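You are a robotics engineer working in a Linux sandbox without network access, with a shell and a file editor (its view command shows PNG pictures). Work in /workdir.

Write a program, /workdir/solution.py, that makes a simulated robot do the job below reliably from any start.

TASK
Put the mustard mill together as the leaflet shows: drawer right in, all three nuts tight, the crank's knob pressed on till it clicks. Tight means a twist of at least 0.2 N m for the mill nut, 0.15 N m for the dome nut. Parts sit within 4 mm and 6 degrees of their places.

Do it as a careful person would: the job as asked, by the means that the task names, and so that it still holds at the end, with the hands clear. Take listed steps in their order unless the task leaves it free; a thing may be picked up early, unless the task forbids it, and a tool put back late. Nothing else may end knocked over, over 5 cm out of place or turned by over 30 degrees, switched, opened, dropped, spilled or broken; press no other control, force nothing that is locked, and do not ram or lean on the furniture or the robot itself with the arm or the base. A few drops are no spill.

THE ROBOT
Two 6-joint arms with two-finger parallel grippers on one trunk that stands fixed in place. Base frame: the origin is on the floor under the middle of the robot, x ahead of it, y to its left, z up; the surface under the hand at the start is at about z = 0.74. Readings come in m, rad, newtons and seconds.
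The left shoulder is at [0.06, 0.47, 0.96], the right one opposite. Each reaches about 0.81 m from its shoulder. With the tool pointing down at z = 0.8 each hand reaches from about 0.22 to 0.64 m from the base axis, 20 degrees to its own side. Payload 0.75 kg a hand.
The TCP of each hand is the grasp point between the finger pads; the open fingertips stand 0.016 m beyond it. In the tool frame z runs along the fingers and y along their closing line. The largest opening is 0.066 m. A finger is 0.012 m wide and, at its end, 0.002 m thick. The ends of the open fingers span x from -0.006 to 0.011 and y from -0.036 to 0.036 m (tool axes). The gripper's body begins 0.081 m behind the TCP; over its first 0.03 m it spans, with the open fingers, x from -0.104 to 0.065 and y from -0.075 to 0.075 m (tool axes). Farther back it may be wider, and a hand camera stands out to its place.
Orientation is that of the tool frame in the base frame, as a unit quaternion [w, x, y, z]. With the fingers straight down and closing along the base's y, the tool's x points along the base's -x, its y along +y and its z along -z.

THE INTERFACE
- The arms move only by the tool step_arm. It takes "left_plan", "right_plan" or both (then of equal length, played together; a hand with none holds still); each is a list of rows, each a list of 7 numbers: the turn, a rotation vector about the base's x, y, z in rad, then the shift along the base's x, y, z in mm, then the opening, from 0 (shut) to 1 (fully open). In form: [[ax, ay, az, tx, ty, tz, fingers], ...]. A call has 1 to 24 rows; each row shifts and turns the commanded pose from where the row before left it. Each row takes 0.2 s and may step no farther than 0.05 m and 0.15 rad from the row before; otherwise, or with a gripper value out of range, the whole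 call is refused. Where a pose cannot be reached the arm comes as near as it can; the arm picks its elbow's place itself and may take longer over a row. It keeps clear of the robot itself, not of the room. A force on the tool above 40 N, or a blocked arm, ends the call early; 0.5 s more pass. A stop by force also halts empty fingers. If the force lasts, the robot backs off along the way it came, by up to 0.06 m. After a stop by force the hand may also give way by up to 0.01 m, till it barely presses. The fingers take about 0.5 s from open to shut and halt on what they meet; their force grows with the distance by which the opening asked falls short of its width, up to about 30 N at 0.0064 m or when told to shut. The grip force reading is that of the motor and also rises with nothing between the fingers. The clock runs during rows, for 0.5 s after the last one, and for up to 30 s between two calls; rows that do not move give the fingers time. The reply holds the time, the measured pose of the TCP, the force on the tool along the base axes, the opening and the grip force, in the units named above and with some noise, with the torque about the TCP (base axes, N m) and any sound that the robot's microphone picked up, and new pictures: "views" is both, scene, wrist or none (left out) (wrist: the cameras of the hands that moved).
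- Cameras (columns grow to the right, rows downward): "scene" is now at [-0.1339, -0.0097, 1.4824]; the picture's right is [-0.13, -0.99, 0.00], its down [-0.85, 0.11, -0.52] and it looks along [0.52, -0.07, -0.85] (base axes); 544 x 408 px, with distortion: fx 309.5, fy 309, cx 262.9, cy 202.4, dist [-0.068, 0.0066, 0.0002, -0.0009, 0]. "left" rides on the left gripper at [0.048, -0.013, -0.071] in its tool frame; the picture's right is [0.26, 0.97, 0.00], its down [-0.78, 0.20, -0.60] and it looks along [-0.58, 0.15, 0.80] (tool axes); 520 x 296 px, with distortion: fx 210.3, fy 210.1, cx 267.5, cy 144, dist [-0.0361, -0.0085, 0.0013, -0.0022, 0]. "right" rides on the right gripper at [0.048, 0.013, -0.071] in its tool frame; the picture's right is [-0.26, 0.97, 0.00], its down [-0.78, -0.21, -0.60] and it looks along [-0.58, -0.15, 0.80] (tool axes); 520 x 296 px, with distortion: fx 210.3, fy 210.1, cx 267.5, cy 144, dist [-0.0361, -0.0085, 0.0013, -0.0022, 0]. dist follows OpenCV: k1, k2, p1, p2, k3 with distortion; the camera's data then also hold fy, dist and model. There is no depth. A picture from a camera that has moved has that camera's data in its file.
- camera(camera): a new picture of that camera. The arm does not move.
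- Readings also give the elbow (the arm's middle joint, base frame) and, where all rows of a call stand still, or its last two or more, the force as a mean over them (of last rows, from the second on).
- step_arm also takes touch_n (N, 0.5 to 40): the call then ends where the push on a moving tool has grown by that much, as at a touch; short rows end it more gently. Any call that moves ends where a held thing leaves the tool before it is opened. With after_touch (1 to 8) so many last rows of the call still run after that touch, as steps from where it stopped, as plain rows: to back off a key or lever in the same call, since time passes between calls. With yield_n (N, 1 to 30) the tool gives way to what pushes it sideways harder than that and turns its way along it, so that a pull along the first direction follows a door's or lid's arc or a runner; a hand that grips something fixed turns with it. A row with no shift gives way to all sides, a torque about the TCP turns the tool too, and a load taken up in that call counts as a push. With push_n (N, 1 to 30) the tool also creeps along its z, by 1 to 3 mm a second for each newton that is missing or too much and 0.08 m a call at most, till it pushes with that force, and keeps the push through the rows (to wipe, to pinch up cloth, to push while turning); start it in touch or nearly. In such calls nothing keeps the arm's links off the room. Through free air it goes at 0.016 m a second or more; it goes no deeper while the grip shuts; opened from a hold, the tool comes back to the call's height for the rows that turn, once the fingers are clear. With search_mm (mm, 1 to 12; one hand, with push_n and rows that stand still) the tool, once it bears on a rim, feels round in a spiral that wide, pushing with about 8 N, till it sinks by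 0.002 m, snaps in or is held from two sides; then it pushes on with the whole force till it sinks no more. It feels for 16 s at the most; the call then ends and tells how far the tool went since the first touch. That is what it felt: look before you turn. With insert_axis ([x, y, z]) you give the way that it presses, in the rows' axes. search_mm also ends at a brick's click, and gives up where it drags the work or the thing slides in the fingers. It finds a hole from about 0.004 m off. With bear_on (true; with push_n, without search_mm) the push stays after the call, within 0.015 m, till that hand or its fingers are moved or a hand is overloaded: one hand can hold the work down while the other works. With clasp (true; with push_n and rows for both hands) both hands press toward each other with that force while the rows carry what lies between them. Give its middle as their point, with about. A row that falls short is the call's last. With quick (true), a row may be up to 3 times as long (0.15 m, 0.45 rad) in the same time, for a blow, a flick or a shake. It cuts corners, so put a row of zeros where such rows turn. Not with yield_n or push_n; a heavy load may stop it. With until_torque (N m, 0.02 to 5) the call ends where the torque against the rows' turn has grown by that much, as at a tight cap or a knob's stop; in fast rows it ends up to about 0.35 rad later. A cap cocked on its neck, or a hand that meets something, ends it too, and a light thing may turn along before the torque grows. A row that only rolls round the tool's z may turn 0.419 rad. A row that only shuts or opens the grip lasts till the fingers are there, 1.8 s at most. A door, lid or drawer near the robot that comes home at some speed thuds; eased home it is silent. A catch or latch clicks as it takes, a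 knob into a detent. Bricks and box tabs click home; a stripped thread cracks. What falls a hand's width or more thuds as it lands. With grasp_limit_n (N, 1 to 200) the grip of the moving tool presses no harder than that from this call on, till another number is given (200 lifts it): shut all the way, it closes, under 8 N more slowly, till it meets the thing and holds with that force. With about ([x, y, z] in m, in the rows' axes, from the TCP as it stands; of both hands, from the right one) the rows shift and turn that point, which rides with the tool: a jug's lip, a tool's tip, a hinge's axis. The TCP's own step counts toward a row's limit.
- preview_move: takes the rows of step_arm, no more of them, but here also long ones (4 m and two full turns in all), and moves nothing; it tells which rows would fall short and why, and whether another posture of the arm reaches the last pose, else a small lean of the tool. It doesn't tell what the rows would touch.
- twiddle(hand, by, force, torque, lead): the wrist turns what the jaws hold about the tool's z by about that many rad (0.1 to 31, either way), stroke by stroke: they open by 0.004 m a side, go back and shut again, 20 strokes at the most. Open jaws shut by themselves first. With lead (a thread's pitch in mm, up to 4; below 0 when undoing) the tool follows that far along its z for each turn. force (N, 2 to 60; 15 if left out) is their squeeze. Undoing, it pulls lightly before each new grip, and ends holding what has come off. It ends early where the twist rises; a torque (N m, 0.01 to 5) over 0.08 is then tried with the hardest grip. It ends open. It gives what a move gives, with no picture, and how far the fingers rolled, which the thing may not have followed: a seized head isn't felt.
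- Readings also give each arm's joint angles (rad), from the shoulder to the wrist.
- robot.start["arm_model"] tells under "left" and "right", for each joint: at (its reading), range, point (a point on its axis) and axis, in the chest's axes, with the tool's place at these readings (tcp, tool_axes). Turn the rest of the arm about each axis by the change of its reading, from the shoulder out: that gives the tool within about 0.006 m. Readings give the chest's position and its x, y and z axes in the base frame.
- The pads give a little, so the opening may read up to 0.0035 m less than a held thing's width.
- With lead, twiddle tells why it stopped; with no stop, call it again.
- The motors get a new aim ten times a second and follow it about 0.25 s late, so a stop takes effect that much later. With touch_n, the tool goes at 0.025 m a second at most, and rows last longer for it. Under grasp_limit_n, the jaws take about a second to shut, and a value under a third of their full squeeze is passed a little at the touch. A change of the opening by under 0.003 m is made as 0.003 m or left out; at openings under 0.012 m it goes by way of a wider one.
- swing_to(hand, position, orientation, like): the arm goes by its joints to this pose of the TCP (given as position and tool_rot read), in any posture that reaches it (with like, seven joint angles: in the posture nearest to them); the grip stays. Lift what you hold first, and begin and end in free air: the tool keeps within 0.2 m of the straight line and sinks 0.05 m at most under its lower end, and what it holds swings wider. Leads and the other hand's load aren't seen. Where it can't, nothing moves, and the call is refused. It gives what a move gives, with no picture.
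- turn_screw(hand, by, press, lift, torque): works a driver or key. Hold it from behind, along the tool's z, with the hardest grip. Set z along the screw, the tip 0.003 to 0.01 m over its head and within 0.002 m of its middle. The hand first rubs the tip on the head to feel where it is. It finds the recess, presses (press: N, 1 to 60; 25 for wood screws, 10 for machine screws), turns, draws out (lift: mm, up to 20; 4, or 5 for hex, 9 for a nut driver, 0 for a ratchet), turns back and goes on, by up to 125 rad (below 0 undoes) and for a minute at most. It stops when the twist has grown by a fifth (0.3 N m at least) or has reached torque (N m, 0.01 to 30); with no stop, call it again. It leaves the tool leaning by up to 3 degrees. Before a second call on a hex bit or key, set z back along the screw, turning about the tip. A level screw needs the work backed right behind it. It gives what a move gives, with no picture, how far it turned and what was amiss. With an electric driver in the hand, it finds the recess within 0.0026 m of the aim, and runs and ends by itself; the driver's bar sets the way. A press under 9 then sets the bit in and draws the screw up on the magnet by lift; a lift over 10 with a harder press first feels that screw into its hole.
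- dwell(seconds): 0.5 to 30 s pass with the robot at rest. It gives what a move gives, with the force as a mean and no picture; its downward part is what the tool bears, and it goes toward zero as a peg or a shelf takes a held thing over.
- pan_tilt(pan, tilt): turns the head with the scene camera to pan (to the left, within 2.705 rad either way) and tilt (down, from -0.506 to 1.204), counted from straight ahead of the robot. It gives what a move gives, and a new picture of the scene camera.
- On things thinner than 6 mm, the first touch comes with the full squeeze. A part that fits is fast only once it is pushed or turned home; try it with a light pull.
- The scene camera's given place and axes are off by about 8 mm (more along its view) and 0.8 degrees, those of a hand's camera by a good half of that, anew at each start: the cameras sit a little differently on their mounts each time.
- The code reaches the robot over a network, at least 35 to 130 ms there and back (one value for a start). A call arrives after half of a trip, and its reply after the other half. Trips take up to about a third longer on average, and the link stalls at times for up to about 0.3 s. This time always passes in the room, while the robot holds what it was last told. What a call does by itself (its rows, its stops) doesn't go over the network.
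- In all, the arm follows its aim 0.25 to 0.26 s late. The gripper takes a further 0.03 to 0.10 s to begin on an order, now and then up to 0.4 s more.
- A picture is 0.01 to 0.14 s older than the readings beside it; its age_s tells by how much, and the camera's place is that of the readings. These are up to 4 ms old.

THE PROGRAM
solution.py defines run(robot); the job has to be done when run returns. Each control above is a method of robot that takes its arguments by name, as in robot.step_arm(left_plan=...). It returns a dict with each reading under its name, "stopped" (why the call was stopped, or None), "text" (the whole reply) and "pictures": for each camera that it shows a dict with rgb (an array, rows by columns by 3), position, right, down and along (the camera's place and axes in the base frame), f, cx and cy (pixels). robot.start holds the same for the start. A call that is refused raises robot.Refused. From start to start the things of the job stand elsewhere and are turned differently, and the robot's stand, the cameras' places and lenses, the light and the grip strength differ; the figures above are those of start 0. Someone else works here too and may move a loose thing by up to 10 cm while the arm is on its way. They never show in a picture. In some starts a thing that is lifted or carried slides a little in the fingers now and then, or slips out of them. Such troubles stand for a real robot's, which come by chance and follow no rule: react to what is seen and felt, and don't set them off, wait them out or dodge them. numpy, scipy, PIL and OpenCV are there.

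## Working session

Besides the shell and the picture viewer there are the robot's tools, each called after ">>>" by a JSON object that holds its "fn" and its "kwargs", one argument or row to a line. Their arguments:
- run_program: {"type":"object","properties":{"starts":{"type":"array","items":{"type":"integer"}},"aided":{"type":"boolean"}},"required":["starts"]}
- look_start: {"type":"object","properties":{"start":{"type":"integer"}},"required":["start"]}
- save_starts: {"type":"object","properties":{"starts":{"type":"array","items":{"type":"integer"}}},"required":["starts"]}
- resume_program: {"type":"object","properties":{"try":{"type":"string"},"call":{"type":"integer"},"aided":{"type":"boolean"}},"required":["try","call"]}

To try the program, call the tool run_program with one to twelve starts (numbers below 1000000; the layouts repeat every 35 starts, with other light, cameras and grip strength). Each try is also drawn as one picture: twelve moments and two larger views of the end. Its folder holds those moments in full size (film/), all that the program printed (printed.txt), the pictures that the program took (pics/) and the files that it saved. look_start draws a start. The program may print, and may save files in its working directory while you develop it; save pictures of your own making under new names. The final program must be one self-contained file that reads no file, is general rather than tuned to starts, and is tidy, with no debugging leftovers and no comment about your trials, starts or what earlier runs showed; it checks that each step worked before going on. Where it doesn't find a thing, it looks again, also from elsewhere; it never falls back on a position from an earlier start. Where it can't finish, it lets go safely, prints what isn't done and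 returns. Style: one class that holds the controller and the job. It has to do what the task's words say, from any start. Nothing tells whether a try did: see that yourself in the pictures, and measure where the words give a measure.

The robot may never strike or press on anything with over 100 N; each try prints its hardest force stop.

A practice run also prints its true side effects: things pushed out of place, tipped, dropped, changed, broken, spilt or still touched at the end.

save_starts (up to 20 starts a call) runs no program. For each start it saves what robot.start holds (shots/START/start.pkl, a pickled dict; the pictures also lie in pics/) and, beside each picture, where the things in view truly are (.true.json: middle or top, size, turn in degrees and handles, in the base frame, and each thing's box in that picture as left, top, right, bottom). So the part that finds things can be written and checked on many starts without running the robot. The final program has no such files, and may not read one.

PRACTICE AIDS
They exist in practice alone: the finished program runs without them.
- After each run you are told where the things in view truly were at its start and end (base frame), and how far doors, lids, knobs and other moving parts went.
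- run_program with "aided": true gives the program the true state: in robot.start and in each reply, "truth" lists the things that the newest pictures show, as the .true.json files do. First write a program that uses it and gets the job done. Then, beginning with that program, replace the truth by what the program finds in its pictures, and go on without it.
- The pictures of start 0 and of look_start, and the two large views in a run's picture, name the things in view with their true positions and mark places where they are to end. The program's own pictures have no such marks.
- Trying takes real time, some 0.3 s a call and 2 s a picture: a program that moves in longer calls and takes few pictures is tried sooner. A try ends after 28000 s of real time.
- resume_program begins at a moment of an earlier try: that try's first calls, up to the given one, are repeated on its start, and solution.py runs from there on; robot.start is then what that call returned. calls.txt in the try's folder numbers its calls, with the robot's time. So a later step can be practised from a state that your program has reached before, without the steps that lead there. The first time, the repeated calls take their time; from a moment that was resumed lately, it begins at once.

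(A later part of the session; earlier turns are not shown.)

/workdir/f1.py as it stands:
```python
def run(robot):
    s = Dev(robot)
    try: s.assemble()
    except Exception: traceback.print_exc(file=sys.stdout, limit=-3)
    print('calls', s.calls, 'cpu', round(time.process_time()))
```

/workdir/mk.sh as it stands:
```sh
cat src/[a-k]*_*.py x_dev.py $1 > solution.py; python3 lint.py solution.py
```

>>> {"fn": "run_program", "kwargs": {
  "starts": [55],
  "aided": true
}}

```text
start 55: the program ran to its end; ended at 52 s after 22 calls; force stops 0; side effects: none; picture: runs/040_start55/film.png
truly, at the start (base frame, m): mill drawer middle [0.271, -0.023, 0.766], turned 93.0 degrees; grinding ring middle [0.221, -0.146, 0.761], turned 176.0 degrees; grinding cone middle [0.221, -0.272, 0.809], turned 109.0 degrees; brass hopper middle [0.437, 0.014, 0.773], turned 166.0 degrees; black pillar middle [0.457, -0.348, 0.777], turned 69.0 degrees; black pillar middle [0.48, -0.429, 0.777], turned 65.0 degrees; mill bridge middle [0.36, 0.123, 0.76], turned -90.0 degrees; red crank middle [0.292, 0.18, 0.765], turned -109.0 degrees; mill nut middle [0.391, -0.395, 0.755], turned -111.0 degrees; mill nut middle [0.383, -0.48, 0.755], turned -140.0 degrees; dome nut middle [0.307, -0.401, 0.757], turned 99.0 degrees; crank knob middle [0.269, -0.494, 0.761], turned -26.0 degrees; mill body middle [0.382, -0.167, 0.821], turned -90.0 degrees; mill work board middle [0.34, -0.167, 0.752], turned -90.0 degrees; mustard mill leaflet middle [0.637, -0.126, 0.873], turned -87.0 degrees
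truly, at the end (base frame, m): mill drawer middle [0.271, -0.023, 0.766], turned 93.0 degrees; grinding ring middle [0.221, -0.146, 0.761], turned 176.0 degrees; grinding cone middle [0.221, -0.272, 0.809], turned 109.0 degrees; brass hopper middle [0.437, 0.014, 0.773], turned 166.0 degrees; black pillar middle [0.457, -0.348, 0.777], turned 69.0 degrees; black pillar middle [0.48, -0.429, 0.777], turned 65.0 degrees; mill bridge middle [0.36, 0.123, 0.76], turned -90.0 degrees; red crank middle [0.292, 0.18, 0.765], turned -109.0 degrees; mill nut middle [0.391, -0.395, 0.755], turned -111.0 degrees; mill nut middle [0.383, -0.48, 0.755], turned -140.0 degrees; dome nut middle [0.307, -0.401, 0.757], turned 99.0 degrees; crank knob middle [0.269, -0.494, 0.761], turned -26.0 degrees; steel tray middle [0.41, 0.605, 0.751], turned -90.0 degrees
ok [ 406.9 -163.1  747.4] [ 410. -167.  748.]
```

```bash
cd /workdir && sh mk.sh f1.py
```

```text
(no output)
```

>>> {"fn": "run_program", "kwargs": {
  "starts": [38,39,40,44,45,46,47,48,49,50,55,65],
  "aided": true
}}

```text
start 38: the program ran to its end; ended at 665 s after 358 calls; force stops 0; side effects: mill bridge is still touched; picture: runs/041_start38/film.png
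truly, at the start (base frame, m): mill drawer middle [0.347, 0.088, 0.766], turned 49.0 degrees; grinding ring middle [0.316, -0.121, 0.761], turned 43.0 degrees; grinding cone middle [0.524, -0.384, 0.809], turned 52.0 degrees; brass hopper middle [0.551, 0.232, 0.773], turned -31.0 degrees; black pillar middle [0.563, -0.299, 0.777], turned 134.0 degrees; black pillar middle [0.667, -0.338, 0.769], turned 165.0 degrees; mill bridge middle [0.46, 0.223, 0.76], turned -90.0 degrees; red crank middle [0.356, 0.229, 0.765], turned 162.0 degrees; mill nut middle [0.417, -0.277, 0.755], turned 47.0 degrees; mill nut middle [0.398, -0.394, 0.755], turned -31.0 degrees; dome nut middle [0.365, -0.252, 0.757], turned 114.0 degrees; crank knob middle [0.295, -0.404, 0.761], turned 23.0 degrees; mill body middle [0.482, -0.067, 0.821], turned -90.0 degrees; mill work board middle [0.44, -0.067, 0.752], turned -90.0 degrees
truly, at the end (base frame, m): mill drawer middle [0.486, -0.067, 0.778], turned -90.0 degrees; grinding ring middle [0.51, -0.068, 0.82], turned -33.0 degrees; grinding cone middle [0.509, -0.067, 0.86], turned 155.0 degrees; brass hopper middle [0.51, -0.069, 0.84], turned -108.0 degrees; black pillar middle [0.51, -0.121, 0.844], turned -108.0 degrees; black pillar middle [0.51, -0.013, 0.844], turned -61.0 degrees; mill bridge middle [0.511, -0.071, 0.939], turned -89.0 degrees; red crank middle [0.356, 0.229, 0.765], turned 163.0 degrees; mill nut middle [0.417, -0.277, 0.755], turned 47.0 degrees; mill nut middle [0.398, -0.394, 0.755], turned -32.0 degrees; dome nut middle [0.365, -0.252, 0.757], turned 114.0 degrees; crank knob middle [0.296, -0.403, 0.761], turned 23.0 degrees; mill body middle [0.482, -0.067, 0.821], turned -90.0 degrees; mill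 work board middle [0.44, -0.067, 0.752], turned -90.0 degrees; mustard mill leaflet middle [0.746, -0.087, 0.873], turned -84.0 degrees
Traceback (most recent call last):
  File "solution.py", line 1484, in place
    self.travel(hand, self.tool_for(hand, pose((step.clear + HOVER) * step.way) @ seat))
    ~~~~~~~~~~~^^^^^^^^^^^^^^^^^^^^^^^^^^^^^^^^^^^^^^^^^^^^^^^^^^^^^^^^^^^^^^^^^^^^^^^^^
  File "solution.py", line 1274, in travel
    self.drive(hand, joint_path(self.route(hand, goal), 28.0, eased=True)[1:])
    ~~~~~~~~~~^^^^^^^^^^^^^^^^^^^^^^^^^^^^^^^^^^^^^^^^^^^^^^^^^^^^^^^^^^^^^^^^
  File "solution.py", line 1167, in drive
    trim = joints_for(arm.aim, arm.joints) - arm.joints + sag - arm.sides * band
           ~~~~~~~~~~~~~~~~~~~~~~~~~~~~~~~~^~~~~~~~~~~~
TypeError: unsupported operand type(s) for -: 'NoneType' and 'float'
calls 358 cpu 85

start 39: the program ran to its end; ended at 2905 s after 1806 calls; force stops 0; side effects: none; picture: runs/041_start39/film.png
truly, at the start (base frame, m): mill drawer middle [0.414, 0.133, 0.766], turned -90.0 degrees; grinding ring middle [0.376, -0.18, 0.761], turned -64.0 degrees; grinding cone middle [0.371, -0.066, 0.809], turned -7.0 degrees; brass hopper middle [0.599, 0.148, 0.773], turned -94.0 degrees; black pillar middle [0.616, -0.249, 0.777], turned -176.0 degrees; black pillar middle [0.6, -0.172, 0.777], turned -165.0 degrees; mill bridge middle [0.51, 0.273, 0.76], turned -90.0 degrees; red crank middle [0.36, 0.263, 0.761], turned -117.0 degrees; mill nut middle [0.51, -0.252, 0.755], turned -90.0 degrees; mill nut middle [0.542, -0.369, 0.755], turned -83.0 degrees; dome nut middle [0.459, -0.244, 0.757], turned -10.0 degrees; crank knob middle [0.373, -0.282, 0.761], turned -84.0 degrees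; mill work board middle [0.49, -0.017, 0.752], turned -90.0 degrees; mill body middle [0.532, -0.017, 0.821], turned -90.0 degrees
truly, at the end (base frame, m): mill drawer middle [0.537, -0.017, 0.778], turned -90.0 degrees; grinding ring middle [0.562, -0.016, 0.82], turned -78.0 degrees; grinding cone middle [0.561, -0.015, 0.86], turned 18.0 degrees; brass hopper middle [0.561, -0.016, 0.84], turned -78.0 degrees; black pillar middle [0.561, -0.069, 0.844], turned -144.0 degrees; black pillar middle [0.561, 0.038, 0.844], turned -91.0 degrees; mill bridge middle [0.562, -0.016, 0.878], turned -90.0 degrees; red crank middle [0.562, -0.053, 0.914], turned -90.0 degrees; mill nut middle [0.561, 0.038, 0.89], turned -166.0 degrees; mill nut middle [0.562, -0.07, 0.89], turned -10.0 degrees; dome nut middle [0.561, -0.015, 0.921], turned 50.0 degrees; crank knob middle [0.562, -0.093, 0.928], turned 178.0 degrees
Trouble: the cone is not seen in the hand.
Trouble: the right arm stopped in row 5 (right hand): the held thing left the tool; the commanded pose is now the measured one.
Trouble: the grip missed the dome nut.
Trouble: the right arm fell short.
The mustard mill is put together.
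calls 1806 cpu 290

start 40: the program ran to its end; ended at 2675 s after 1708 calls; force stops 0; side effects: none; picture: runs/041_start40/film.png
truly, at the start (base frame, m): mill drawer middle [0.38, 0.111, 0.766], turned 3.0 degrees; grinding ring middle [0.371, -0.078, 0.761], turned 43.0 degrees; grinding cone middle [0.463, -0.194, 0.809], turned -122.0 degrees; brass hopper middle [0.563, 0.133, 0.773], turned 150.0 degrees; black pillar middle [0.599, -0.226, 0.777], turned -117.0 degrees; black pillar middle [0.606, -0.126, 0.777], turned -98.0 degrees; mill bridge middle [0.51, 0.273, 0.76], turned -90.0 degrees; red crank middle [0.399, 0.33, 0.761], turned -179.0 degrees; mill nut middle [0.53, -0.231, 0.755], turned 9.0 degrees; mill nut middle [0.621, -0.334, 0.755], turned -159.0 degrees; dome nut middle [0.466, -0.292, 0.757], turned 107.0 degrees; crank knob middle [0.414, -0.358, 0.761], turned 8.0 degrees; mill work board middle [0.49, -0.017, 0.752], turned -90.0 degrees; mill body middle [0.532, -0.017, 0.821], turned -90.0 degrees
truly, at the end (base frame, m): mill drawer middle [0.537, -0.014, 0.778], turned -87.0 degrees; grinding ring middle [0.563, -0.013, 0.82], turned 0.0 degrees; grinding cone middle [0.561, -0.012, 0.86], turned -97.0 degrees; brass hopper middle [0.563, -0.012, 0.84], turned 108.0 degrees; black pillar middle [0.563, -0.067, 0.844], turned -64.0 degrees; black pillar middle [0.56, 0.041, 0.844], turned -63.0 degrees; mill bridge middle [0.561, -0.013, 0.878], turned -88.0 degrees; red crank middle [0.565, -0.051, 0.914], turned -85.0 degrees; mill nut middle [0.564, -0.067, 0.89], turned 71.0 degrees; mill nut middle [0.56, 0.041, 0.89], turned -118.0 degrees; dome nut middle [0.561, -0.012, 0.921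], turned -59.0 degrees; crank knob middle [0.568, -0.09, 0.928], turned -121.0 degrees
Trouble: the right arm stopped in row 5 (right hand): the held thing left the tool; the commanded pose is now the measured one.
Trouble: the right arm stopped in row 5 (right hand): the held thing left the tool; the commanded pose is now the measured one.
Trouble: the grip missed the dome nut.
Trouble: the right arm fell short.
The mustard mill is put together.
calls 1708 cpu 238

start 44: the program ran to its end; ended at 2133 s after 1290 calls; force stops 0; side effects: none; picture: runs/041_start44/film.png
truly, at the start (base frame, m): mill drawer middle [0.386, 0.098, 0.766], turned 172.0 degrees; grinding ring middle [0.395, -0.167, 0.761], turned -90.0 degrees; grinding cone middle [0.537, -0.18, 0.809], turned 147.0 degrees; brass hopper middle [0.575, 0.148, 0.773], turned -90.0 degrees; black pillar middle [0.643, -0.243, 0.777], turned -96.0 degrees; black pillar middle [0.752, -0.271, 0.769], turned -88.0 degrees; mill bridge middle [0.51, 0.273, 0.76], turned -90.0 degrees; red crank middle [0.442, 0.247, 0.767], turned 67.0 degrees; mill nut middle [0.551, -0.275, 0.755], turned -87.0 degrees; mill nut middle [0.553, -0.318, 0.755], turned 4.0 degrees; dome nut middle [0.47, -0.242, 0.757], turned -42.0 degrees; crank knob middle [0.362, -0.313, 0.761], turned -43.0 degrees; mill work board middle [0.49, -0.017, 0.752], turned -90.0 degrees; mill body middle [0.532, -0.017, 0.821], turned -90.0 degrees
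truly, at the end (base frame, m): mill drawer middle [0.54, -0.013, 0.778], turned -87.0 degrees; grinding ring middle [0.564, -0.011, 0.82], turned -118.0 degrees; grinding cone middle [0.564, -0.011, 0.86], turned -161.0 degrees; brass hopper middle [0.565, -0.011, 0.84], turned -69.0 degrees; black pillar middle [0.566, -0.066, 0.844], turned -62.0 degrees; black pillar middle [0.561, 0.042, 0.844], turned -28.0 degrees; mill bridge middle [0.564, -0.012, 0.878], turned -87.0 degrees; red crank middle [0.565, -0.05, 0.914], turned -88.0 degrees; mill nut middle [0.566, -0.066, 0.89], turned -162.0 degrees; mill nut middle [0.561, 0.042, 0.89], turned 17.0 degrees; dome nut middle [0.564, -0.011, 0.921], turned 103.0 degrees; crank knob middle [0.566, -0.089, 0.928], turned -158.0 degrees
The mustard mill is put together.
calls 1290 cpu 190

start 45: the program ran to its end; ended at 2298 s after 1465 calls; force stops 0; side effects: none; picture: runs/041_start45/film.png
truly, at the start (base frame, m): mill drawer middle [0.414, 0.133, 0.766], turned -90.0 degrees; grinding ring middle [0.37, -0.011, 0.761], turned -110.0 degrees; grinding cone middle [0.435, -0.33, 0.809], turned 151.0 degrees; brass hopper middle [0.575, 0.148, 0.773], turned -90.0 degrees; black pillar middle [0.579, -0.213, 0.777], turned 37.0 degrees; black pillar middle [0.567, -0.274, 0.777], turned 3.0 degrees; mill bridge middle [0.51, 0.273, 0.76], turned -90.0 degrees; red crank middle [0.43, 0.24, 0.768], turned -45.0 degrees; mill nut middle [0.463, -0.232, 0.755], turned 103.0 degrees; mill nut middle [0.49, -0.328, 0.755], turned -124.0 degrees; dome nut middle [0.409, -0.231, 0.757], turned 6.0 degrees; crank knob middle [0.371, -0.338, 0.761], turned -32.0 degrees; mill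 work board middle [0.49, -0.017, 0.752], turned -90.0 degrees; mill body middle [0.532, -0.017, 0.821], turned -90.0 degrees
truly, at the end (base frame, m): mill drawer middle [0.535, -0.023, 0.778], turned -95.0 degrees; grinding ring middle [0.559, -0.026, 0.82], turned -117.0 degrees; grinding cone middle [0.559, -0.025, 0.86], turned 134.0 degrees; brass hopper middle [0.558, -0.025, 0.84], turned -138.0 degrees; black pillar middle [0.563, 0.028, 0.844], turned 108.0 degrees; black pillar middle [0.554, -0.079, 0.844], turned 13.0 degrees; mill bridge middle [0.559, -0.025, 0.878], turned -95.0 degrees; red crank middle [0.556, -0.063, 0.914], turned -94.0 degrees; mill nut middle [0.554, -0.079, 0.89], turned 153.0 degrees; mill nut middle [0.563, 0.028, 0.89], turned 152.0 degrees; dome nut middle [0.559, -0.025, 0.921], turned 113.0 degrees; crank knob middle [0.554, -0.103, 0.928], turned -101.0 degrees
Trouble: the grip missed the mill nut 2.
The mustard mill is put together.
calls 1465 cpu 222

start 46: the program ran to its end; ended at 2305 s after 1318 calls; force stops 0; side effects: none; picture: runs/041_start46/film.png
truly, at the start (base frame, m): mill drawer middle [0.337, 0.054, 0.766], turned 175.0 degrees; grinding ring middle [0.33, -0.133, 0.761], turned -50.0 degrees; grinding cone middle [0.316, -0.386, 0.809], turned -79.0 degrees; brass hopper middle [0.548, 0.145, 0.773], turned -14.0 degrees; black pillar middle [0.718, -0.374, 0.769], turned 109.0 degrees; black pillar middle [0.572, -0.346, 0.777], turned -26.0 degrees; mill bridge middle [0.46, 0.173, 0.76], turned -90.0 degrees; red crank middle [0.338, 0.214, 0.765], turned -16.0 degrees; mill nut middle [0.46, -0.303, 0.755], turned 176.0 degrees; mill nut middle [0.49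, -0.453, 0.755], turned 43.0 degrees; dome nut middle [0.368, -0.396, 0.757], turned 155.0 degrees; crank knob middle [0.304, -0.447, 0.761], turned -12.0 degrees; mill body middle [0.482, -0.117, 0.821], turned -90.0 degrees; mill work board middle [0.44, -0.117, 0.752], turned -90.0 degrees
truly, at the end (base frame, m): mill drawer middle [0.485, -0.115, 0.778], turned -89.0 degrees; grinding ring middle [0.509, -0.114, 0.82], turned -1.0 degrees; grinding cone middle [0.51, -0.116, 0.86], turned -142.0 degrees; brass hopper middle [0.509, -0.115, 0.84], turned -58.0 degrees; black pillar middle [0.509, -0.061, 0.844], turned -160.0 degrees; black pillar middle [0.51, -0.169, 0.844], turned 4.0 degrees; mill bridge middle [0.509, -0.115, 0.878], turned -89.0 degrees; red crank middle [0.496, -0.079, 0.914], turned 111.0 degrees; mill nut middle [0.508, -0.061, 0.89], turned 98.0 degrees; mill nut middle [0.51, -0.169, 0.89], turned -33.0 degrees; dome nut middle [0.51, -0.115, 0.921], turned 171.0 degrees; crank knob middle [0.304, -0.448, 0.761], turned -12.0 degrees; mill body middle [0.481, -0.116, 0.821], turned -89.0 degrees; mill work board middle [0.44, -0.117, 0.752], turned -90.0 degrees; mustard mill leaflet middle [0.756, -0.062, 0.873], turned -94.0 degrees; steel tray middle [0.51, 0.655, 0.751], turned -90.0 degrees
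Trouble: the grip missed the mill nut 1.
Trouble: the right arm fell short.
Trouble: the grip missed the dome nut.
Trouble: the right arm is out of reach.
Trouble: the right arm is out of reach.
Trouble: the right arm is out of reach.
Trouble: the right arm is out of reach.
Trouble: the right arm is out of reach.
Stopped, as the trouble lasts. Not done: knob, dome nut.
Trouble: the right arm is out of reach.
Trouble: the right arm is out of reach.
Trouble: the right arm is out of reach.
Trouble: the right arm is out of reach.
Trouble: the right arm is out of reach.
Trouble: the right arm is out of reach.
Trouble: the right arm is out of reach.
calls 1318 cpu 238

start 47: the program ran to its end; ended at 2867 s after 1796 calls; force stops 1, the hardest at 41 N; side effects: none; picture: runs/041_start47/film.png
truly, at the start (base frame, m): mill drawer middle [0.353, 0.047, 0.766], turned -58.0 degrees; grinding ring middle [0.335, -0.237, 0.761], turned 12.0 degrees; grinding cone middle [0.303, -0.057, 0.809], turned -73.0 degrees; brass hopper middle [0.553, 0.114, 0.773], turned 172.0 degrees; black pillar middle [0.538, -0.284, 0.777], turned 18.0 degrees; black pillar middle [0.543, -0.322, 0.777], turned 176.0 degrees; mill bridge middle [0.46, 0.173, 0.76], turned -90.0 degrees; red crank middle [0.37, 0.209, 0.767], turned 119.0 degrees; mill nut middle [0.452, -0.39, 0.755], turned 127.0 degrees; mill nut middle [0.471, -0.455, 0.755], turned 120.0 degrees; dome nut middle [0.411, -0.314, 0.757], turned -109.0 degrees; crank knob middle [0.34, -0.444, 0.761], turned -33.0 degrees; mill body middle [0.482, -0.117, 0.821], turned -90.0 degrees; mill work board middle [0.44, -0.117, 0.752], turned -90.0 degrees
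truly, at the end (base frame, m): mill drawer middle [0.485, -0.116, 0.778], turned -90.0 degrees; grinding ring middle [0.509, -0.117, 0.82], turned 66.0 degrees; grinding cone middle [0.51, -0.116, 0.86], turned -179.0 degrees; brass hopper middle [0.508, -0.117, 0.84], turned 99.0 degrees; black pillar middle [0.51, -0.062, 0.844], turned 63.0 degrees; black pillar middle [0.51, -0.17, 0.844], turned -170.0 degrees; mill bridge middle [0.509, -0.116, 0.878], turned -90.0 degrees; red crank middle [0.408, -0.103, 0.772], turned 87.0 degrees; mill nut middle [0.509, -0.17, 0.89], turned -132.0 degrees; mill nut middle [0.509, -0.062, 0.89], turned -141.0 degrees; dome nut middle [0.51, -0.116, 0.921], turned -24.0 degrees; crank knob middle [0.341, -0.445, 0.761], turned -33.0 degrees; steel tray middle [0.51, 0.655, 0.751], turned -90.0 degrees
Trouble: the right arm stopped in row 4 (right hand): the force on the tool passed its limit at 41 N (the readings are from after the stop); the commanded pose is now the measured one.
Trouble: the grip missed the mill nut 2.
Trouble: the dome nut does not get tight.
Trouble: no hand can turn the crank.
Trouble: no hand can turn the crank.
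Trouble: no hand can turn the crank.
Trouble: no hand can turn the crank.
Trouble: no hand can turn the crank.
Trouble: no hand can turn the crank.
Stopped, as the trouble lasts. Not done: knob, dome nut.
calls 1796 cpu 311

start 48: the program ran to its end; ended at 4740 s after 2114 calls; force stops 0; side effects: none; picture: runs/041_start48/film.png
truly, at the start (base frame, m): mill drawer middle [0.364, 0.083, 0.766], turned -90.0 degrees; grinding ring middle [0.327, -0.148, 0.761], turned 88.0 degrees; grinding cone middle [0.487, -0.189, 0.809], turned 148.0 degrees; brass hopper middle [0.545, 0.192, 0.773], turned -102.0 degrees; black pillar middle [0.561, -0.204, 0.777], turned 44.0 degrees; black pillar middle [0.7, -0.277, 0.769], turned -80.0 degrees; mill bridge middle [0.46, 0.223, 0.76], turned -90.0 degrees; red crank middle [0.331, 0.197, 0.766], turned 16.0 degrees; mill nut middle [0.407, -0.292, 0.755], turned -168.0 degrees; mill nut middle [0.46, -0.362, 0.755], turned -90.0 degrees; dome nut middle [0.292, -0.339, 0.757], turned 115.0 degrees; crank knob middle [0.352, -0.384, 0.761], turned -6.0 degrees; mill body middle [0.482, -0.067, 0.821], turned -90.0 degrees; mill work board middle [0.44, -0.067, 0.752], turned -90.0 degrees; mustard mill leaflet middle [0.746, -0.009, 0.873], turned -88.0 degrees
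truly, at the end (base frame, m): mill drawer middle [0.492, -0.055, 0.778], turned -84.0 degrees; grinding cone middle [0.515, -0.053, 0.86], turned -134.0 degrees; brass hopper middle [0.517, -0.055, 0.84], turned -160.0 degrees; black pillar middle [0.521, -0.107, 0.844], turned 81.0 degrees; black pillar middle [0.51, 0.0, 0.844], turned 49.0 degrees; mill bridge middle [0.516, -0.054, 0.878], turned -84.0 degrees; red crank middle [0.491, -0.029, 0.894], turned 146.0 degrees; mill nut middle [0.51, 0.0, 0.89], turned 45.0 degrees; mill nut middle [0.522, -0.107, 0.89], turned 20.0 degrees; dome nut middle [0.293, -0.338, 0.757], turned 115.0 degrees; crank knob middle [0.353, -0.384, 0.761], turned -6.0 degrees
Trouble: the right arm fell short.
Trouble: the grip missed the mill nut 2.
Trouble: the grip missed the mill nut 2.
Trouble: the left arm stopped in row 16 (left hand): the held thing left the tool; the commanded pose is now the measured one.
Trouble: the crank cannot be found.
Trouble: the crank cannot be found.
Trouble: the crank cannot be found.
Trouble: the crank cannot be found.
Trouble: the crank cannot be found.
Trouble: the crank cannot be found.
Stopped, as the trouble lasts. Not done: crank, knob, dome nut.
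calls 2114 cpu 766

start 49: the program ran to its end; ended at 2416 s after 1596 calls; force stops 0; side effects: none; picture: runs/041_start49/film.png
truly, at the start (base frame, m): mill drawer middle [0.397, 0.151, 0.766], turned 80.0 degrees; grinding ring middle [0.431, -0.172, 0.761], turned -36.0 degrees; grinding cone middle [0.471, -0.26, 0.809], turned 38.0 degrees; brass hopper middle [0.577, 0.287, 0.773], turned -180.0 degrees; black pillar middle [0.563, -0.165, 0.777], turned -93.0 degrees; black pillar middle [0.636, -0.254, 0.777], turned -120.0 degrees; mill bridge middle [0.51, 0.273, 0.76], turned -90.0 degrees; red crank middle [0.463, 0.277, 0.761], turned -96.0 degrees; mill nut middle [0.542, -0.249, 0.755], turned 115.0 degrees; mill nut middle [0.527, -0.298, 0.755], turned 8.0 degrees; dome nut middle [0.346, -0.238, 0.757], turned -87.0 degrees; crank knob middle [0.403, -0.271, 0.761], turned -65.0 degrees; mill work board middle [0.49, -0.017, 0.752], turned -90.0 degrees; mill body middle [0.532, -0.017, 0.821], turned -90.0 degrees
truly, at the end (base frame, m): mill drawer middle [0.541, 0.002, 0.778], turned -79.0 degrees; grinding ring middle [0.565, 0.007, 0.82], turned 24.0 degrees; grinding cone middle [0.565, 0.007, 0.86], turned 88.0 degrees; brass hopper middle [0.565, 0.008, 0.84], turned 113.0 degrees; black pillar middle [0.575, -0.046, 0.844], turned -82.0 degrees; black pillar middle [0.555, 0.06, 0.844], turned -78.0 degrees; mill bridge middle [0.565, 0.006, 0.878], turned -80.0 degrees; red crank middle [0.572, -0.031, 0.914], turned -80.0 degrees; mill nut middle [0.555, 0.059, 0.89], turned 62.0 degrees; mill nut middle [0.576, -0.047, 0.89], turned -34.0 degrees; dome nut middle [0.565, 0.007, 0.921],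 turned 15.0 degrees; crank knob middle [0.579, -0.07, 0.928], turned -137.0 degrees
Trouble: the grip missed the mill nut 2.
Trouble: the left arm fell short.
The mustard mill is put together.
calls 1596 cpu 203

start 50: the program ran to its end; ended at 2633 s after 1643 calls; force stops 0; side effects: none; picture: runs/041_start50/film.png
truly, at the start (base frame, m): mill drawer middle [0.419, 0.152, 0.766], turned 100.0 degrees; grinding ring middle [0.414, -0.215, 0.761], turned -174.0 degrees; grinding cone middle [0.389, -0.092, 0.809], turned -107.0 degrees; brass hopper middle [0.594, 0.285, 0.773], turned 21.0 degrees; black pillar middle [0.598, -0.202, 0.777], turned 106.0 degrees; black pillar middle [0.582, -0.149, 0.777], turned -97.0 degrees; mill bridge middle [0.51, 0.273, 0.76], turned -90.0 degrees; red crank middle [0.407, 0.297, 0.768], turned 143.0 degrees; mill nut middle [0.514, -0.209, 0.755], turned -127.0 degrees; mill nut middle [0.464, -0.319, 0.755], turned 10.0 degrees; dome nut middle [0.389, -0.276, 0.757], turned 58.0 degrees; crank knob middle [0.366, -0.369, 0.761], turned -71.0 degrees; mill work board middle [0.49, -0.017, 0.752], turned -90.0 degrees; mill body middle [0.532, -0.017, 0.821], turned -90.0 degrees
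truly, at the end (base frame, m): mill drawer middle [0.54, -0.015, 0.778], turned -89.0 degrees; grinding ring middle [0.565, -0.015, 0.82], turned 174.0 degrees; grinding cone middle [0.564, -0.014, 0.86], turned 85.0 degrees; brass hopper middle [0.565, -0.016, 0.84], turned -55.0 degrees; black pillar middle [0.565, -0.068, 0.844], turned 99.0 degrees; black pillar middle [0.563, 0.039, 0.844], turned -140.0 degrees; mill bridge middle [0.564, -0.015, 0.878], turned -89.0 degrees; red crank middle [0.381, 0.051, 0.761], turned 40.0 degrees; mill nut middle [0.563, 0.04, 0.89], turned 141.0 degrees; mill nut middle [0.565, -0.068, 0.89], turned -86.0 degrees; dome nut middle [0.564, -0.014, 0.921], turned 22.0 degrees; crank knob middle [0.367, -0.37, 0.761], turned -71.0 degrees
Trouble: the grip missed the mill nut 1.
Trouble: the grip missed the crank.
Trouble: the dome nut does not get tight.
Trouble: the crank is not where it was.
Trouble: the crank is not where it was.
Trouble: the crank is not where it was.
Trouble: the crank is not where it was.
Trouble: the crank is not where it was.
Trouble: no hand can turn the crank.
Stopped, as the trouble lasts. Not done: knob, dome nut.
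calls 1643 cpu 257

start 55: the program ran to its end; ended at 2944 s after 1636 calls; force stops 1, the hardest at 41 N; side effects: none; picture: runs/041_start55/film.png
truly, at the start (base frame, m): mill drawer middle [0.271, -0.023, 0.766], turned 93.0 degrees; grinding ring middle [0.221, -0.146, 0.761], turned 176.0 degrees; grinding cone middle [0.221, -0.272, 0.809], turned 109.0 degrees; brass hopper middle [0.437, 0.014, 0.773], turned 166.0 degrees; black pillar middle [0.457, -0.348, 0.777], turned 69.0 degrees; black pillar middle [0.48, -0.429, 0.777], turned 65.0 degrees; mill bridge middle [0.36, 0.123, 0.76], turned -90.0 degrees; red crank middle [0.292, 0.18, 0.765], turned -109.0 degrees; mill nut middle [0.391, -0.395, 0.755], turned -111.0 degrees; mill nut middle [0.383, -0.48, 0.755], turned -140.0 degrees; dome nut middle [0.307, -0.401, 0.757], turned 99.0 degrees; crank knob middle [0.269, -0.494, 0.761], turned -26.0 degrees; mill body middle [0.382, -0.167, 0.821], turned -90.0 degrees; mill work board middle [0.34, -0.167, 0.752], turned -90.0 degrees; mustard mill leaflet middle [0.637, -0.126, 0.873], turned -87.0 degrees
truly, at the end (base frame, m): mill drawer middle [0.389, -0.161, 0.778], turned -93.0 degrees; grinding ring middle [0.414, -0.162, 0.82], turned -12.0 degrees; grinding cone middle [0.413, -0.162, 0.86], turned -46.0 degrees; brass hopper middle [0.414, -0.161, 0.84], turned 117.0 degrees; black pillar middle [0.41, -0.217, 0.844], turned 140.0 degrees; black pillar middle [0.416, -0.109, 0.844], turned 152.0 degrees; mill bridge middle [0.414, -0.162, 0.878], turned -94.0 degrees; red crank middle [0.411, -0.2, 0.914], turned -93.0 degrees; mill nut middle [0.41, -0.216, 0.89], turned -125.0 degrees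; mill nut middle [0.416, -0.109, 0.89], turned -126.0 degrees; dome nut middle [0.413, -0.162, 0.921], turned 17.0 degrees; crank knob middle [0.409, -0.24, 0.928], turned -133.0 degrees; steel tray middle [0.41, 0.605, 0.751], turned -90.0 degrees
Trouble: the right arm stopped in row 3 (right hand): the held thing left the tool; the commanded pose is now the measured one.
Trouble: the right arm stopped in row 5 (right hand): the force on the tool passed its limit at 41 N (the readings are from after the stop); the commanded pose is now the measured one.
Trouble: the grip missed the mill nut 2.
Trouble: the right arm stopped in row 5 (right hand): the held thing left the tool; the commanded pose is now the measured one.
Trouble: the right arm fell short.
Trouble: the right arm fell short.
The mustard mill is put together.
calls 1636 cpu 297

start 65: the program ran to its end; ended at 2815 s after 1777 calls; force stops 0; side effects: none; picture: runs/041_start65/film.png
truly, at the start (base frame, m): mill drawer middle [0.414, 0.133, 0.766], turned -90.0 degrees; grinding ring middle [0.363, 0.005, 0.761], turned -41.0 degrees; grinding cone middle [0.377, -0.078, 0.809], turned 70.0 degrees; brass hopper middle [0.575, 0.148, 0.773], turned -90.0 degrees; black pillar middle [0.714, -0.278, 0.769], turned -116.0 degrees; black pillar middle [0.668, -0.176, 0.765], turned -16.0 degrees; mill bridge middle [0.51, 0.273, 0.76], turned -90.0 degrees; red crank middle [0.431, 0.244, 0.768], turned -60.0 degrees; mill nut middle [0.541, -0.26, 0.755], turned -159.0 degrees; mill nut middle [0.507, -0.334, 0.755], turned -169.0 degrees; dome nut middle [0.417, -0.158, 0.757], turned 136.0 degrees; crank knob middle [0.372, -0.313, 0.761], turned 1.0 degrees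; mill work board middle [0.49, -0.017, 0.752], turned -90.0 degrees; mill body middle [0.532, -0.017, 0.821], turned -90.0 degrees
truly, at the end (base frame, m): mill drawer middle [0.536, -0.017, 0.778], turned -90.0 degrees; grinding ring middle [0.561, -0.016, 0.82], turned 49.0 degrees; grinding cone middle [0.561, -0.016, 0.86], turned 76.0 degrees; brass hopper middle [0.561, -0.016, 0.84], turned -133.0 degrees; black pillar middle [0.561, -0.07, 0.844], turned -31.0 degrees; black pillar middle [0.56, 0.037, 0.844], turned -119.0 degrees; mill bridge middle [0.561, -0.017, 0.878], turned -90.0 degrees; red crank middle [0.56, -0.054, 0.914], turned -91.0 degrees; mill nut middle [0.561, 0.037, 0.89], turned 92.0 degrees; mill nut middle [0.56, -0.071, 0.89], turned 129.0 degrees; dome nut middle [0.561, -0.016, 0.921], turned 159.0 degrees; crank knob middle [0.559, -0.094, 0.928], turned -119.0 degrees
Trouble: the left arm stopped in row 5 (left hand): the held thing left the tool; the commanded pose is now the measured one.
Trouble: the grip missed the mill nut 1.
Trouble: the grip missed the crank.
The mustard mill is put together.
calls 1777 cpu 291
```

```bash
cd /workdir; for k in 47 50; do echo "== $k"; awk '/PLAN crank/{f=1} f' runs/041_start$k/log.txt | head -62 | sed 's/  */ /g; s/\[ /[/g' | cut -c1-175; done
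```

```text
== 47
[1061 1806s] PLAN crank left board [-193.1 81.5 0. ] cost 10.3 pick az -88 lean 6 place az 0 lean 0
[1062 1811s] REPLY {'stops so far': '1, the hardest at 41 N'}
[1063 1814s] REPLY {'stops so far': '1, the hardest at 41 N'}
[1064 1819s] REPLY {'stops so far': '1, the hardest at 41 N'}
[1065 1819s] look l left 0.95/143 0.1mm 0.0d; mill 0.79/89 0.9mm 0.1d; crank 0.78/166 3.4mm 1.6d
[1066 1821s] REPLY {'stops so far': '1, the hardest at 41 N'}
[1067 1821s] look l left 0.95/143 0.1mm 0.0d; mill 0.69/40 0.6mm 0.1d; crank 0.77/201 1.5mm 1.9d
[1068 1822s] REPLY {'stops so far': '1, the hardest at 41 N'}
[1069 1823s] REPLY {'stops so far': '1, the hardest at 41 N'}
[1070 1824s] REPLY {'stops so far': '1, the hardest at 41 N'}
[1070 1824s] width 13.4
[1071 1826s] REPLY {'stops so far': '1, the hardest at 41 N'}
[1071 1826s] at [-118.6 296.2 39.7] miss [0.4 0.8 -0.8] tilt 3.4 yaw 120.8 F [0.6 -0.5 -7.3]
[1072 1826s] look l crank 0.77/139 1.1mm 1.7d; mill 0.79/18 0.8mm 0.1d
[1073 1830s] REPLY {'stops so far': '1, the hardest at 41 N'}
[1074 1830s] look l crank 0.66/141 0.5mm 0.5d; mill 0.83/39 3.9mm 0.4d
[1075 1831s] REPLY {'stops so far': '1, the hardest at 41 N'}
[1075 1831s] at [-193.3 82.3 3.1] miss [-0.2 0.8 0.1] tilt 0.2 yaw 90.2 F [-8.4 14.2 1.8]
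[1076 1832s] REPLY {'stops so far': '1, the hardest at 41 N'}
[1076 1832s] at [-191. 77.9 2.6] miss [2.2 -3.6 4.6] tilt 0.3 yaw 90.3 F [-8.4 15.8 2.2]
[1077 1833s] REPLY {'stops so far': '1, the hardest at 41 N'}
[1078 1835s] REPLY {'stops so far': '1, the hardest at 41 N'}
[1079 1835s] look l left 0.91/141 0.1mm 0.1d; mill 0.83/118 0.9mm 0.5d; board! 0.92/8 0.2mm 0.1d; crank 0.85/146 1.3mm 2.3d
[1079 1835s] MOVED crank: true [-193. 118. 13.] yaw 90.0 tilt 0 | believed [-192.8 117.6 16.2] tilt 2.0 yaw 90 [-151.4 207.2]
[1079 1835s] CHECKPOINT moved1079 call 1079 shots 242 cpu 191
[1079 1835s] PLAN crank right mill [0. 0. 153.2] cost 4.4 pick az 104 lean 2 place az 0 lean 0
[1080 1840s] REPLY {'stops so far': '1, the hardest at 41 N'}
[1081 1844s] REPLY {'stops so far': '1, the hardest at 41 N'}
[1082 1847s] REPLY {'stops so far': '1, the hardest at 41 N'}
[1083 1851s] REPLY {'stops so far': '1, the hardest at 41 N'}
[1084 1851s] look r right 0.94/144 0.1mm 0.1d; mill 0.83/61 2.6mm 0.4d; board! 0.97/7 0.2mm 0.1d; crank 0.80/223 3.0mm 1.5d
[1085 1853s] REPLY {'stops so far': '1, the hardest at 41 N'}
[1086 1853s] look r right 0.94/143 0.1mm 0.1d; mill 0.98/37 0.9mm 0.1d; board! 0.97/6 0.0mm 0.0d; crank 0.77/254 0.3mm 0.4d
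[1087 1854s] REPLY {'stops so far': '1, the hardest at 41 N'}
[1088 1855s] REPLY {'stops so far': '1, the hardest at 41 N'}
[1089 1856s] REPLY {'stops so far': '1, the hardest at 41 N'}
[1089 1856s] width 13.299999999999999
[1090 1858s] REPLY {'stops so far': '1, the hardest at 41 N'}
[1090 1858s] at [-191.1 79.5 31.5] miss [0.6 1. 1. ] tilt 0.7 yaw 90.3 F [2.3 3.9 -6.6]
[1091 1858s] look r crank 0.67/198 0.4mm 0.2d; mill 0.94/40 0.4mm 0.1d
[1092 1862s] REPLY {'stops so far': '1, the hardest at 41 N'}
[1093 1866s] REPLY {'stops so far': '1, the hardest at 41 N'}
[1094 1869s] REPLY {'stops so far': '1, the hardest at 41 N'}
[1094 1869s] post True left az -60 lean 75 back 171
[1095 1869s] look l left 0.94/131 0.1mm 0.0d; mill 0.72/123 2.5mm 0.2d; crank 0.84/96 0.6mm 1.1d
[1096 1869s] look r crank 0.72/200 0.4mm 0.5d; mill 0.60/275 1.1mm 0.7d; board 0.97/30 0.7mm 0.4d
[1097 1871s] REPLY {'stops so far': '1, the hardest at 41 N'}
[1097 1871s] at [-1.8 -0.3 178.3] miss [-1.8 -0.3 -0.9] tilt 0.4 yaw 150.1 F [18.9 17. 1.3]
[1098 1872s] REPLY {'stops so far': '1, the hardest at 41 N'}
[1098 1872s] at [-0.5 0.5 179.9] miss [-0.5 0.5 0.7] tilt 0.2 yaw 150.1 F [-17.1 -13.7 -5.8]
[1099 1873s] REPLY {'stops so far': '1, the hardest at 41 N'}
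[1099 1873s] at [-1.6 -1.3 173.8] miss [-1.6 -1.3 -5.4] tilt 0.9 yaw 150.1 F [-13.8 -11.8 -4.7]
[1100 1874s] REPLY {'stops so far': '1, the hardest at 41 N'}
[1100 1874s] at [2.2 0.9 184.8] miss [2.2 0.9 5.6] tilt 1.0 yaw 150.0 F [1.5 2.7 -5.7]
[1101 1874s] look r crank 0.72/198 0.4mm 0.5d; mill 0.63/284 0.7mm 0.5d; board 0.96/29 0.5mm 0.3d
[1102 1876s] REPLY {'stops so far': '1, the hardest at 41 N'}
[1102 1876s] at [-0.1 -0.6 167.1] miss [-0.1 -0.6 -3.1] tilt 0.2 yaw 150.0 F [3.3 2.2 2.5]
[1103 1876s] look l left 0.91/128 0.0mm 0.0d; mill 0.75/107 0.7mm 0.1d; crank 0.88/98 1.2mm 0.5d
[1104 1877s] REPLY {'stops so far': '1, the hardest at 41 N'}
[1104 1877s] at [-1.1 0.3 167.5] miss [-1.1 0.3 0.3] tilt 0.5 yaw 150.0 F [-14.5 -12.5 -5.1]
[1105 1878s] REPLY {'stops so far': '1, the hardest at 41 N'}
[1105 1878s] at [-0.9 0.5 164.1] miss [-0.9 0.5 -0.6] tilt 0.7 yaw 150.0 F [-2.6 -1.4 1.7]
== 50
[952 1597s] PLAN crank left mill [0. 0. 153.2] cost 3.8 pick az -37 lean 52 place az -50 lean 52
[954 1603s] look l left 0.87/146 0.1mm 0.1d; mill 0.70/172 4.4mm 0.8d; board 0.86/12 0.3mm 0.1d; crank 0.78/152 2.4mm 1.4d
[959 1610s] look l left 0.87/146 0.2mm 0.1d; mill 0.68/157 0.5mm 0.5d; board! 0.89/10 0.6mm 0.1d; crank 0.69/166 0.7mm 0.2d
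[967 1619s] TROUBLE the grip missed the crank ['put_on:1877', 'move:2026', 'move:1518', 'pick:1428', 'grip:1218']
[976 1636s] look l left 0.92/152 0.1mm 0.1d; board 0.97/31 2.6mm 0.6d
[979 1647s] look l left 0.94/152 0.1mm 0.0d; mill 0.73/159 3.4mm 0.4d; board 0.90/37 1.9mm 0.3d
[983 1660s] look l left 0.94/152 0.1mm 0.1d; board 0.97/37 3.9mm 0.6d
[986 1667s] look l left 0.89/152 0.1mm 0.1d; mill 0.71/377 2.8mm 0.5d; board 0.83/29 1.0mm 0.2d
[986 1667s] FINDS crank 1.00 [-151 313 18] t0 y143 | 0.68 [-151 316 17] t19 y-35 | 0.33 [-120 298 15] t27 y7 || true [-151. 314. 20.] yaw 143.0 tilt 0 
[986 1667s] INSPECT crank
[987 1673s] post True left az 165 lean 0 back 49
[988 1673s] look l left 0.93/152 0.2mm 0.1d; mill 0.71/87 1.7mm 0.2d
[989 1678s] post True left az 61 lean 30 back 90
[990 1678s] look l left 0.95/152 0.1mm 0.0d; board! 0.95/7 1.0mm 0.2d
[990 1678s] FINDS crank 0.99 [-150 312 19] t0 y144 || true [-151. 314. 20.] yaw 143.0 tilt 0 
[990 1678s] FINDS crank 0.98 [-150 312 19] t0 y144 || true [-151. 314. 20.] yaw 143.0 tilt 0 
[990 1678s] CHECKPOINT found990 call 990 shots 252 cpu 161
[990 1678s] PLAN crank left mill [0. 0. 153.2] cost 4.3 pick az -37 lean 45 place az -50 lean 45
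[993 1687s] look l left 0.91/146 0.1mm 0.1d; mill 0.78/47 2.5mm 0.3d; board 0.94/19 0.1mm 0.1d; crank 0.76/192 1.1mm 0.9d
[996 1690s] look l left 0.93/146 0.1mm 0.0d; mill 0.75/29 1.0mm 0.2d; board 0.96/16 0.3mm 0.1d; crank 0.72/202 0.7mm 0.5d
[999 1694s] width 13.299999999999999
[1000 1695s] at [-120.2 290.5 36.6] miss [1.7 -2.3 0. ] tilt 1.1 yaw 143.0 F [5.9 -1.4 -10.8]
[1001 1695s] look l crank 0.80/140 1.1mm 0.5d; mill 0.69/109 0.5mm 0.2d
[1004 1708s] post True right az 75 lean 60 back 92
[1005 1708s] look r right 0.94/105 0.1mm 0.1d; mill 0.75/137 1.7mm 0.4d; board! 0.96/7 0.5mm 0.2d; crank 0.75/91 3.7mm 1.2d
[1006 1708s] look l crank 0.76/143 1.3mm 0.4d; mill 0.60/119 3.5mm 0.5d
[1007 1710s] at [-0.3 0.6 179. ] miss [-0.3 0.6 -0.2] tilt 0.6 yaw 130.2 F [16. -11.4 -1.7]
[1008 1710s] look l crank 0.76/143 0.5mm 0.1d; mill 0.66/178 0.7mm 0.4d
[1009 1711s] at [0.1 0.8 169.9] miss [0.1 0.8 -0.3] tilt 0.5 yaw 129.8 F [2.5 -0.4 3.1]
[1010 1711s] look r right 0.95/82 0.1mm 0.1d; mill 0.72/122 0.3mm 0.2d; board! 0.95/7 0.4mm 0.2d; crank 0.74/113 0.7mm 0.2d
[1011 1712s] at [0.5 1.1 167.3] miss [0.5 1.1 0.1] tilt 0.6 yaw 129.6 F [3.2 -1.2 3.1]
[1012 1713s] at [-0.1 0.1 164.2] miss [-0.1 0.1 -0.5] tilt 0.5 yaw 129.7 F [0.4 1.7 2.5]
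[1013 1714s] at [1.2 -1. 163.6] miss [1.2 -1. 7.4] tilt 0.7 yaw 129.8 F [-2.3 2.5 6.3]
[1017 1727s] at [0.1 -1. 176.2] miss [0.1 -1. 1. ] tilt 0.6 yaw 130.1 F [-1.1 0.2 -8.1]
[1018 1727s] look l crank 0.73/154 0.6mm 1.4d; mill 0.69/171 1.6mm 0.2d
[1019 1729s] at [0.9 -1. 174.7] miss [0.9 -1. 4.5] tilt 0.8 yaw 130.3 F [-13.1 8.9 -0.9]
[1020 1729s] look r right 0.94/87 0.1mm 0.1d; mill 0.72/123 0.4mm 0.2d; board! 0.96/7 0.3mm 0.2d; crank 0.74/118 1.6mm 0.6d
[1021 1730s] at [2. -1.3 173.1] miss [2. -1.3 5.9] tilt 1.0 yaw 130.0 F [3.3 -1.5 6.5]
[1022 1731s] at [-2.3 2.1 156.6] miss [-2.3 2.1 -8.1] tilt 0.8 yaw 129.9 F [1.6 0.7 3.5]
[1023 1732s] at [0. -0.7 157.1] miss [0. -0.7 0.9] tilt 0.2 yaw 130.1 F [-13.3 11.9 0.7]
[1023 1732s] PASSED crank 9 calls 16
[1024 1733s] at [0.3 -0.7 156.4] miss [0.3 -0.7 0.2] tilt 0.3 yaw 129.9 F [1.3 -1.2 3.4]
[1025 1734s] at [0.5 -0.8 155.8] miss [0.5 -0.8 4.6] tilt 0.2 yaw 129.9 F [0.6 -1. 6.7]
[1026 1735s] REPLY {'heard': 'thud'}
[1028 1737s] look l left 0.93/141 0.1mm 0.0d; mill 0.63/264 1.6mm 0.3d; crank! 0.44/194 5.0mm 7.1d
[1029 1737s] look r right 0.94/104 0.1mm 0.1d; mill 0.71/116 0.4mm 0.2d; board! 0.98/7 0.2mm 0.1d; crank 0.54/151 2.9mm 7.8d
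[1029 1737s] MOVED crank: true [-179. 68. 13.] yaw 40.0 tilt 0 | believed [-22.6 28.9 161.1] tilt 13.4 yaw 133 [2.4 1.6]
[1029 1737s] CHECKPOINT moved1029 call 1029 shots 263 cpu 167
[1029 1737s] CHECKPOINT crank call 1029 shots 263 cpu 167
[1029 1737s] PLAN dome nut right mill [0. 0. 170.2] cost 3.9 pick az 14 lean 45 place az 30 lean 45
[1032 1750s] look r right 0.93/146 0.1mm 0.1d; mill 0.67/123 2.5mm 0.4d; board! 0.83/11 0.2mm 0.1d; dome nut 0.95/44 2.2mm 0.1d
[1034 1752s] look r right 0.95/146 0.1mm 0.1d; mill 0.71/75 0.2mm 0.0d; dome nut 0.95/52 0.5mm 0.7d
[1037 1756s] width 24.5
[1038 1757s] at [-174.1 -257. 29.3] miss [0.9 0.8 -0.1] tilt 0.4 yaw 13.1 F [4.4 3.7 -9.6]
[1039 1757s] look r dome nut 0.85/40 0.9mm 0.2d; mill 0.68/306 0.5mm 0.2d
[1043 1771s] post True left az -91 lean 60 back 89
[1044 1771s] look l left 0.96/107 0.1mm 0.0d; mill 0.73/95 2.4mm 0.5d; dome nut 0.85/21 0.2mm 0.1d
[1045 1771s] look r dome nut 0.77/41 0.3mm 0.5d; mill 0.67/97 1.8mm 0.7d; board! 0.92/3 0.4mm 0.2d
[1046 1771s] look r dome nut 0.78/41 0.2mm 0.3d; mill 0.72/93 0.1mm 0.4d; board! 0.83/3 0.4mm 0.2d
[1047 1773s] at [-0.4 0.1 183.8] miss [-0.4 0.1 1.6] tilt 0.2 yaw 29.9 F [13.6 13.1 -0.3]
[1048 1773s] JUMP dome nut 0.75
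[1048 1773s] look l left 0.96/92 0.1mm 0.0d; mill 0.71/91 0.3mm 0.2d; dome nut 0.85/20 1.5mm 7.6d
```

```bash
cd /workdir && grep -h "TROUBLE" runs/041_start*/log.txt | sed 's/^\[[^]]*\] //; s/; the commanded pose is now the measured one//; s/:[0-9]*//g; s/row [0-9]*//' | cut -c1-210 | sort | uniq -c | sort -rn
```

```text
     12 TROUBLE the right arm is out of reach ['recover', 'draw_back', 'slide', 'slide', 'follow']
      7 TROUBLE no hand can turn the crank ['put_on', 'secure', 'secure', 'lead_crank']
      6 TROUBLE the grip missed the mill nut 2 ['put_on', 'secure', 'secure', 'tighten', 'grip']
      6 TROUBLE the crank cannot be found ['put_on', 'find_parts', 'find_parts']
      5 TROUBLE the crank is not where it was ['put_on', 'secure', 'secure', 'lead_crank', 'check_crank']
      3 TROUBLE the right arm stopped in  (right hand) the held thing left the tool ['put_on', 'move', 'move', 'pick', 'lift', 'lift', 'slide']
      3 TROUBLE the grip missed the mill nut 1 ['put_on', 'secure', 'secure', 'tighten', 'grip']
      3 TROUBLE the grip missed the dome nut ['put_on', 'secure', 'secure', 'tighten', 'grip']
      2 TROUBLE the right arm stopped in  (right hand) the force on the tool passed its limit at 41 N (the readings are from after the stop) ['put_on', 'move', 'move', 'place', 'slide', 'slide', 'follow']
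      2 TROUBLE the right arm fell short ['put_on', 'move', 'move', 'place', 'travel', 'drive', 'send']
      2 TROUBLE the grip missed the crank ['put_on', 'move', 'move', 'pick', 'grip']
      2 TROUBLE the dome nut does not get tight ['put_on', 'secure', 'secure', 'tighten']
      1 TROUBLE the right arm stopped in  (right hand) the held thing left the tool ['put_on', 'move', 'move', 'place', 'travel', 'drive', 'send']
      1 TROUBLE the right arm stopped in  (right hand) the held thing left the tool ['put_on', 'move', 'move', 'place', 'pass_gate', 'pass_gate', 'slide']
      1 TROUBLE the right arm fell short ['put_on', 'secure', 'secure', 'tighten', 'steer', 'slide', 'slide']
      1 TROUBLE the right arm fell short ['put_on', 'secure', 'secure', 'press_knob', 'travel', 'drive', 'send']
      1 TROUBLE the right arm fell short ['put_on', 'move', 'move', 'pick', 'travel', 'drive', 'send']
      1 TROUBLE the right arm fell short ['point_crank', 'point_crank', 'lead_crank', 'travel', 'drive', 'send']
      1 TROUBLE the left arm stopped in  (left hand) the held thing left the tool ['put_on', 'move', 'move', 'place', 'pass_gate', 'pass_gate', 'follow']
      1 TROUBLE the left arm stopped in  (left hand) the held thing left the tool ['put_on', 'move', 'move', 'pick', 'lift', 'lift', 'slide']
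      1 TROUBLE the left arm fell short ['recover', 'draw_back', 'slide', 'slide', 'follow', 'drive', 'send']
      1 TROUBLE the cone is not seen in the hand ['put_on', 'move', 'move', 'pick']
```

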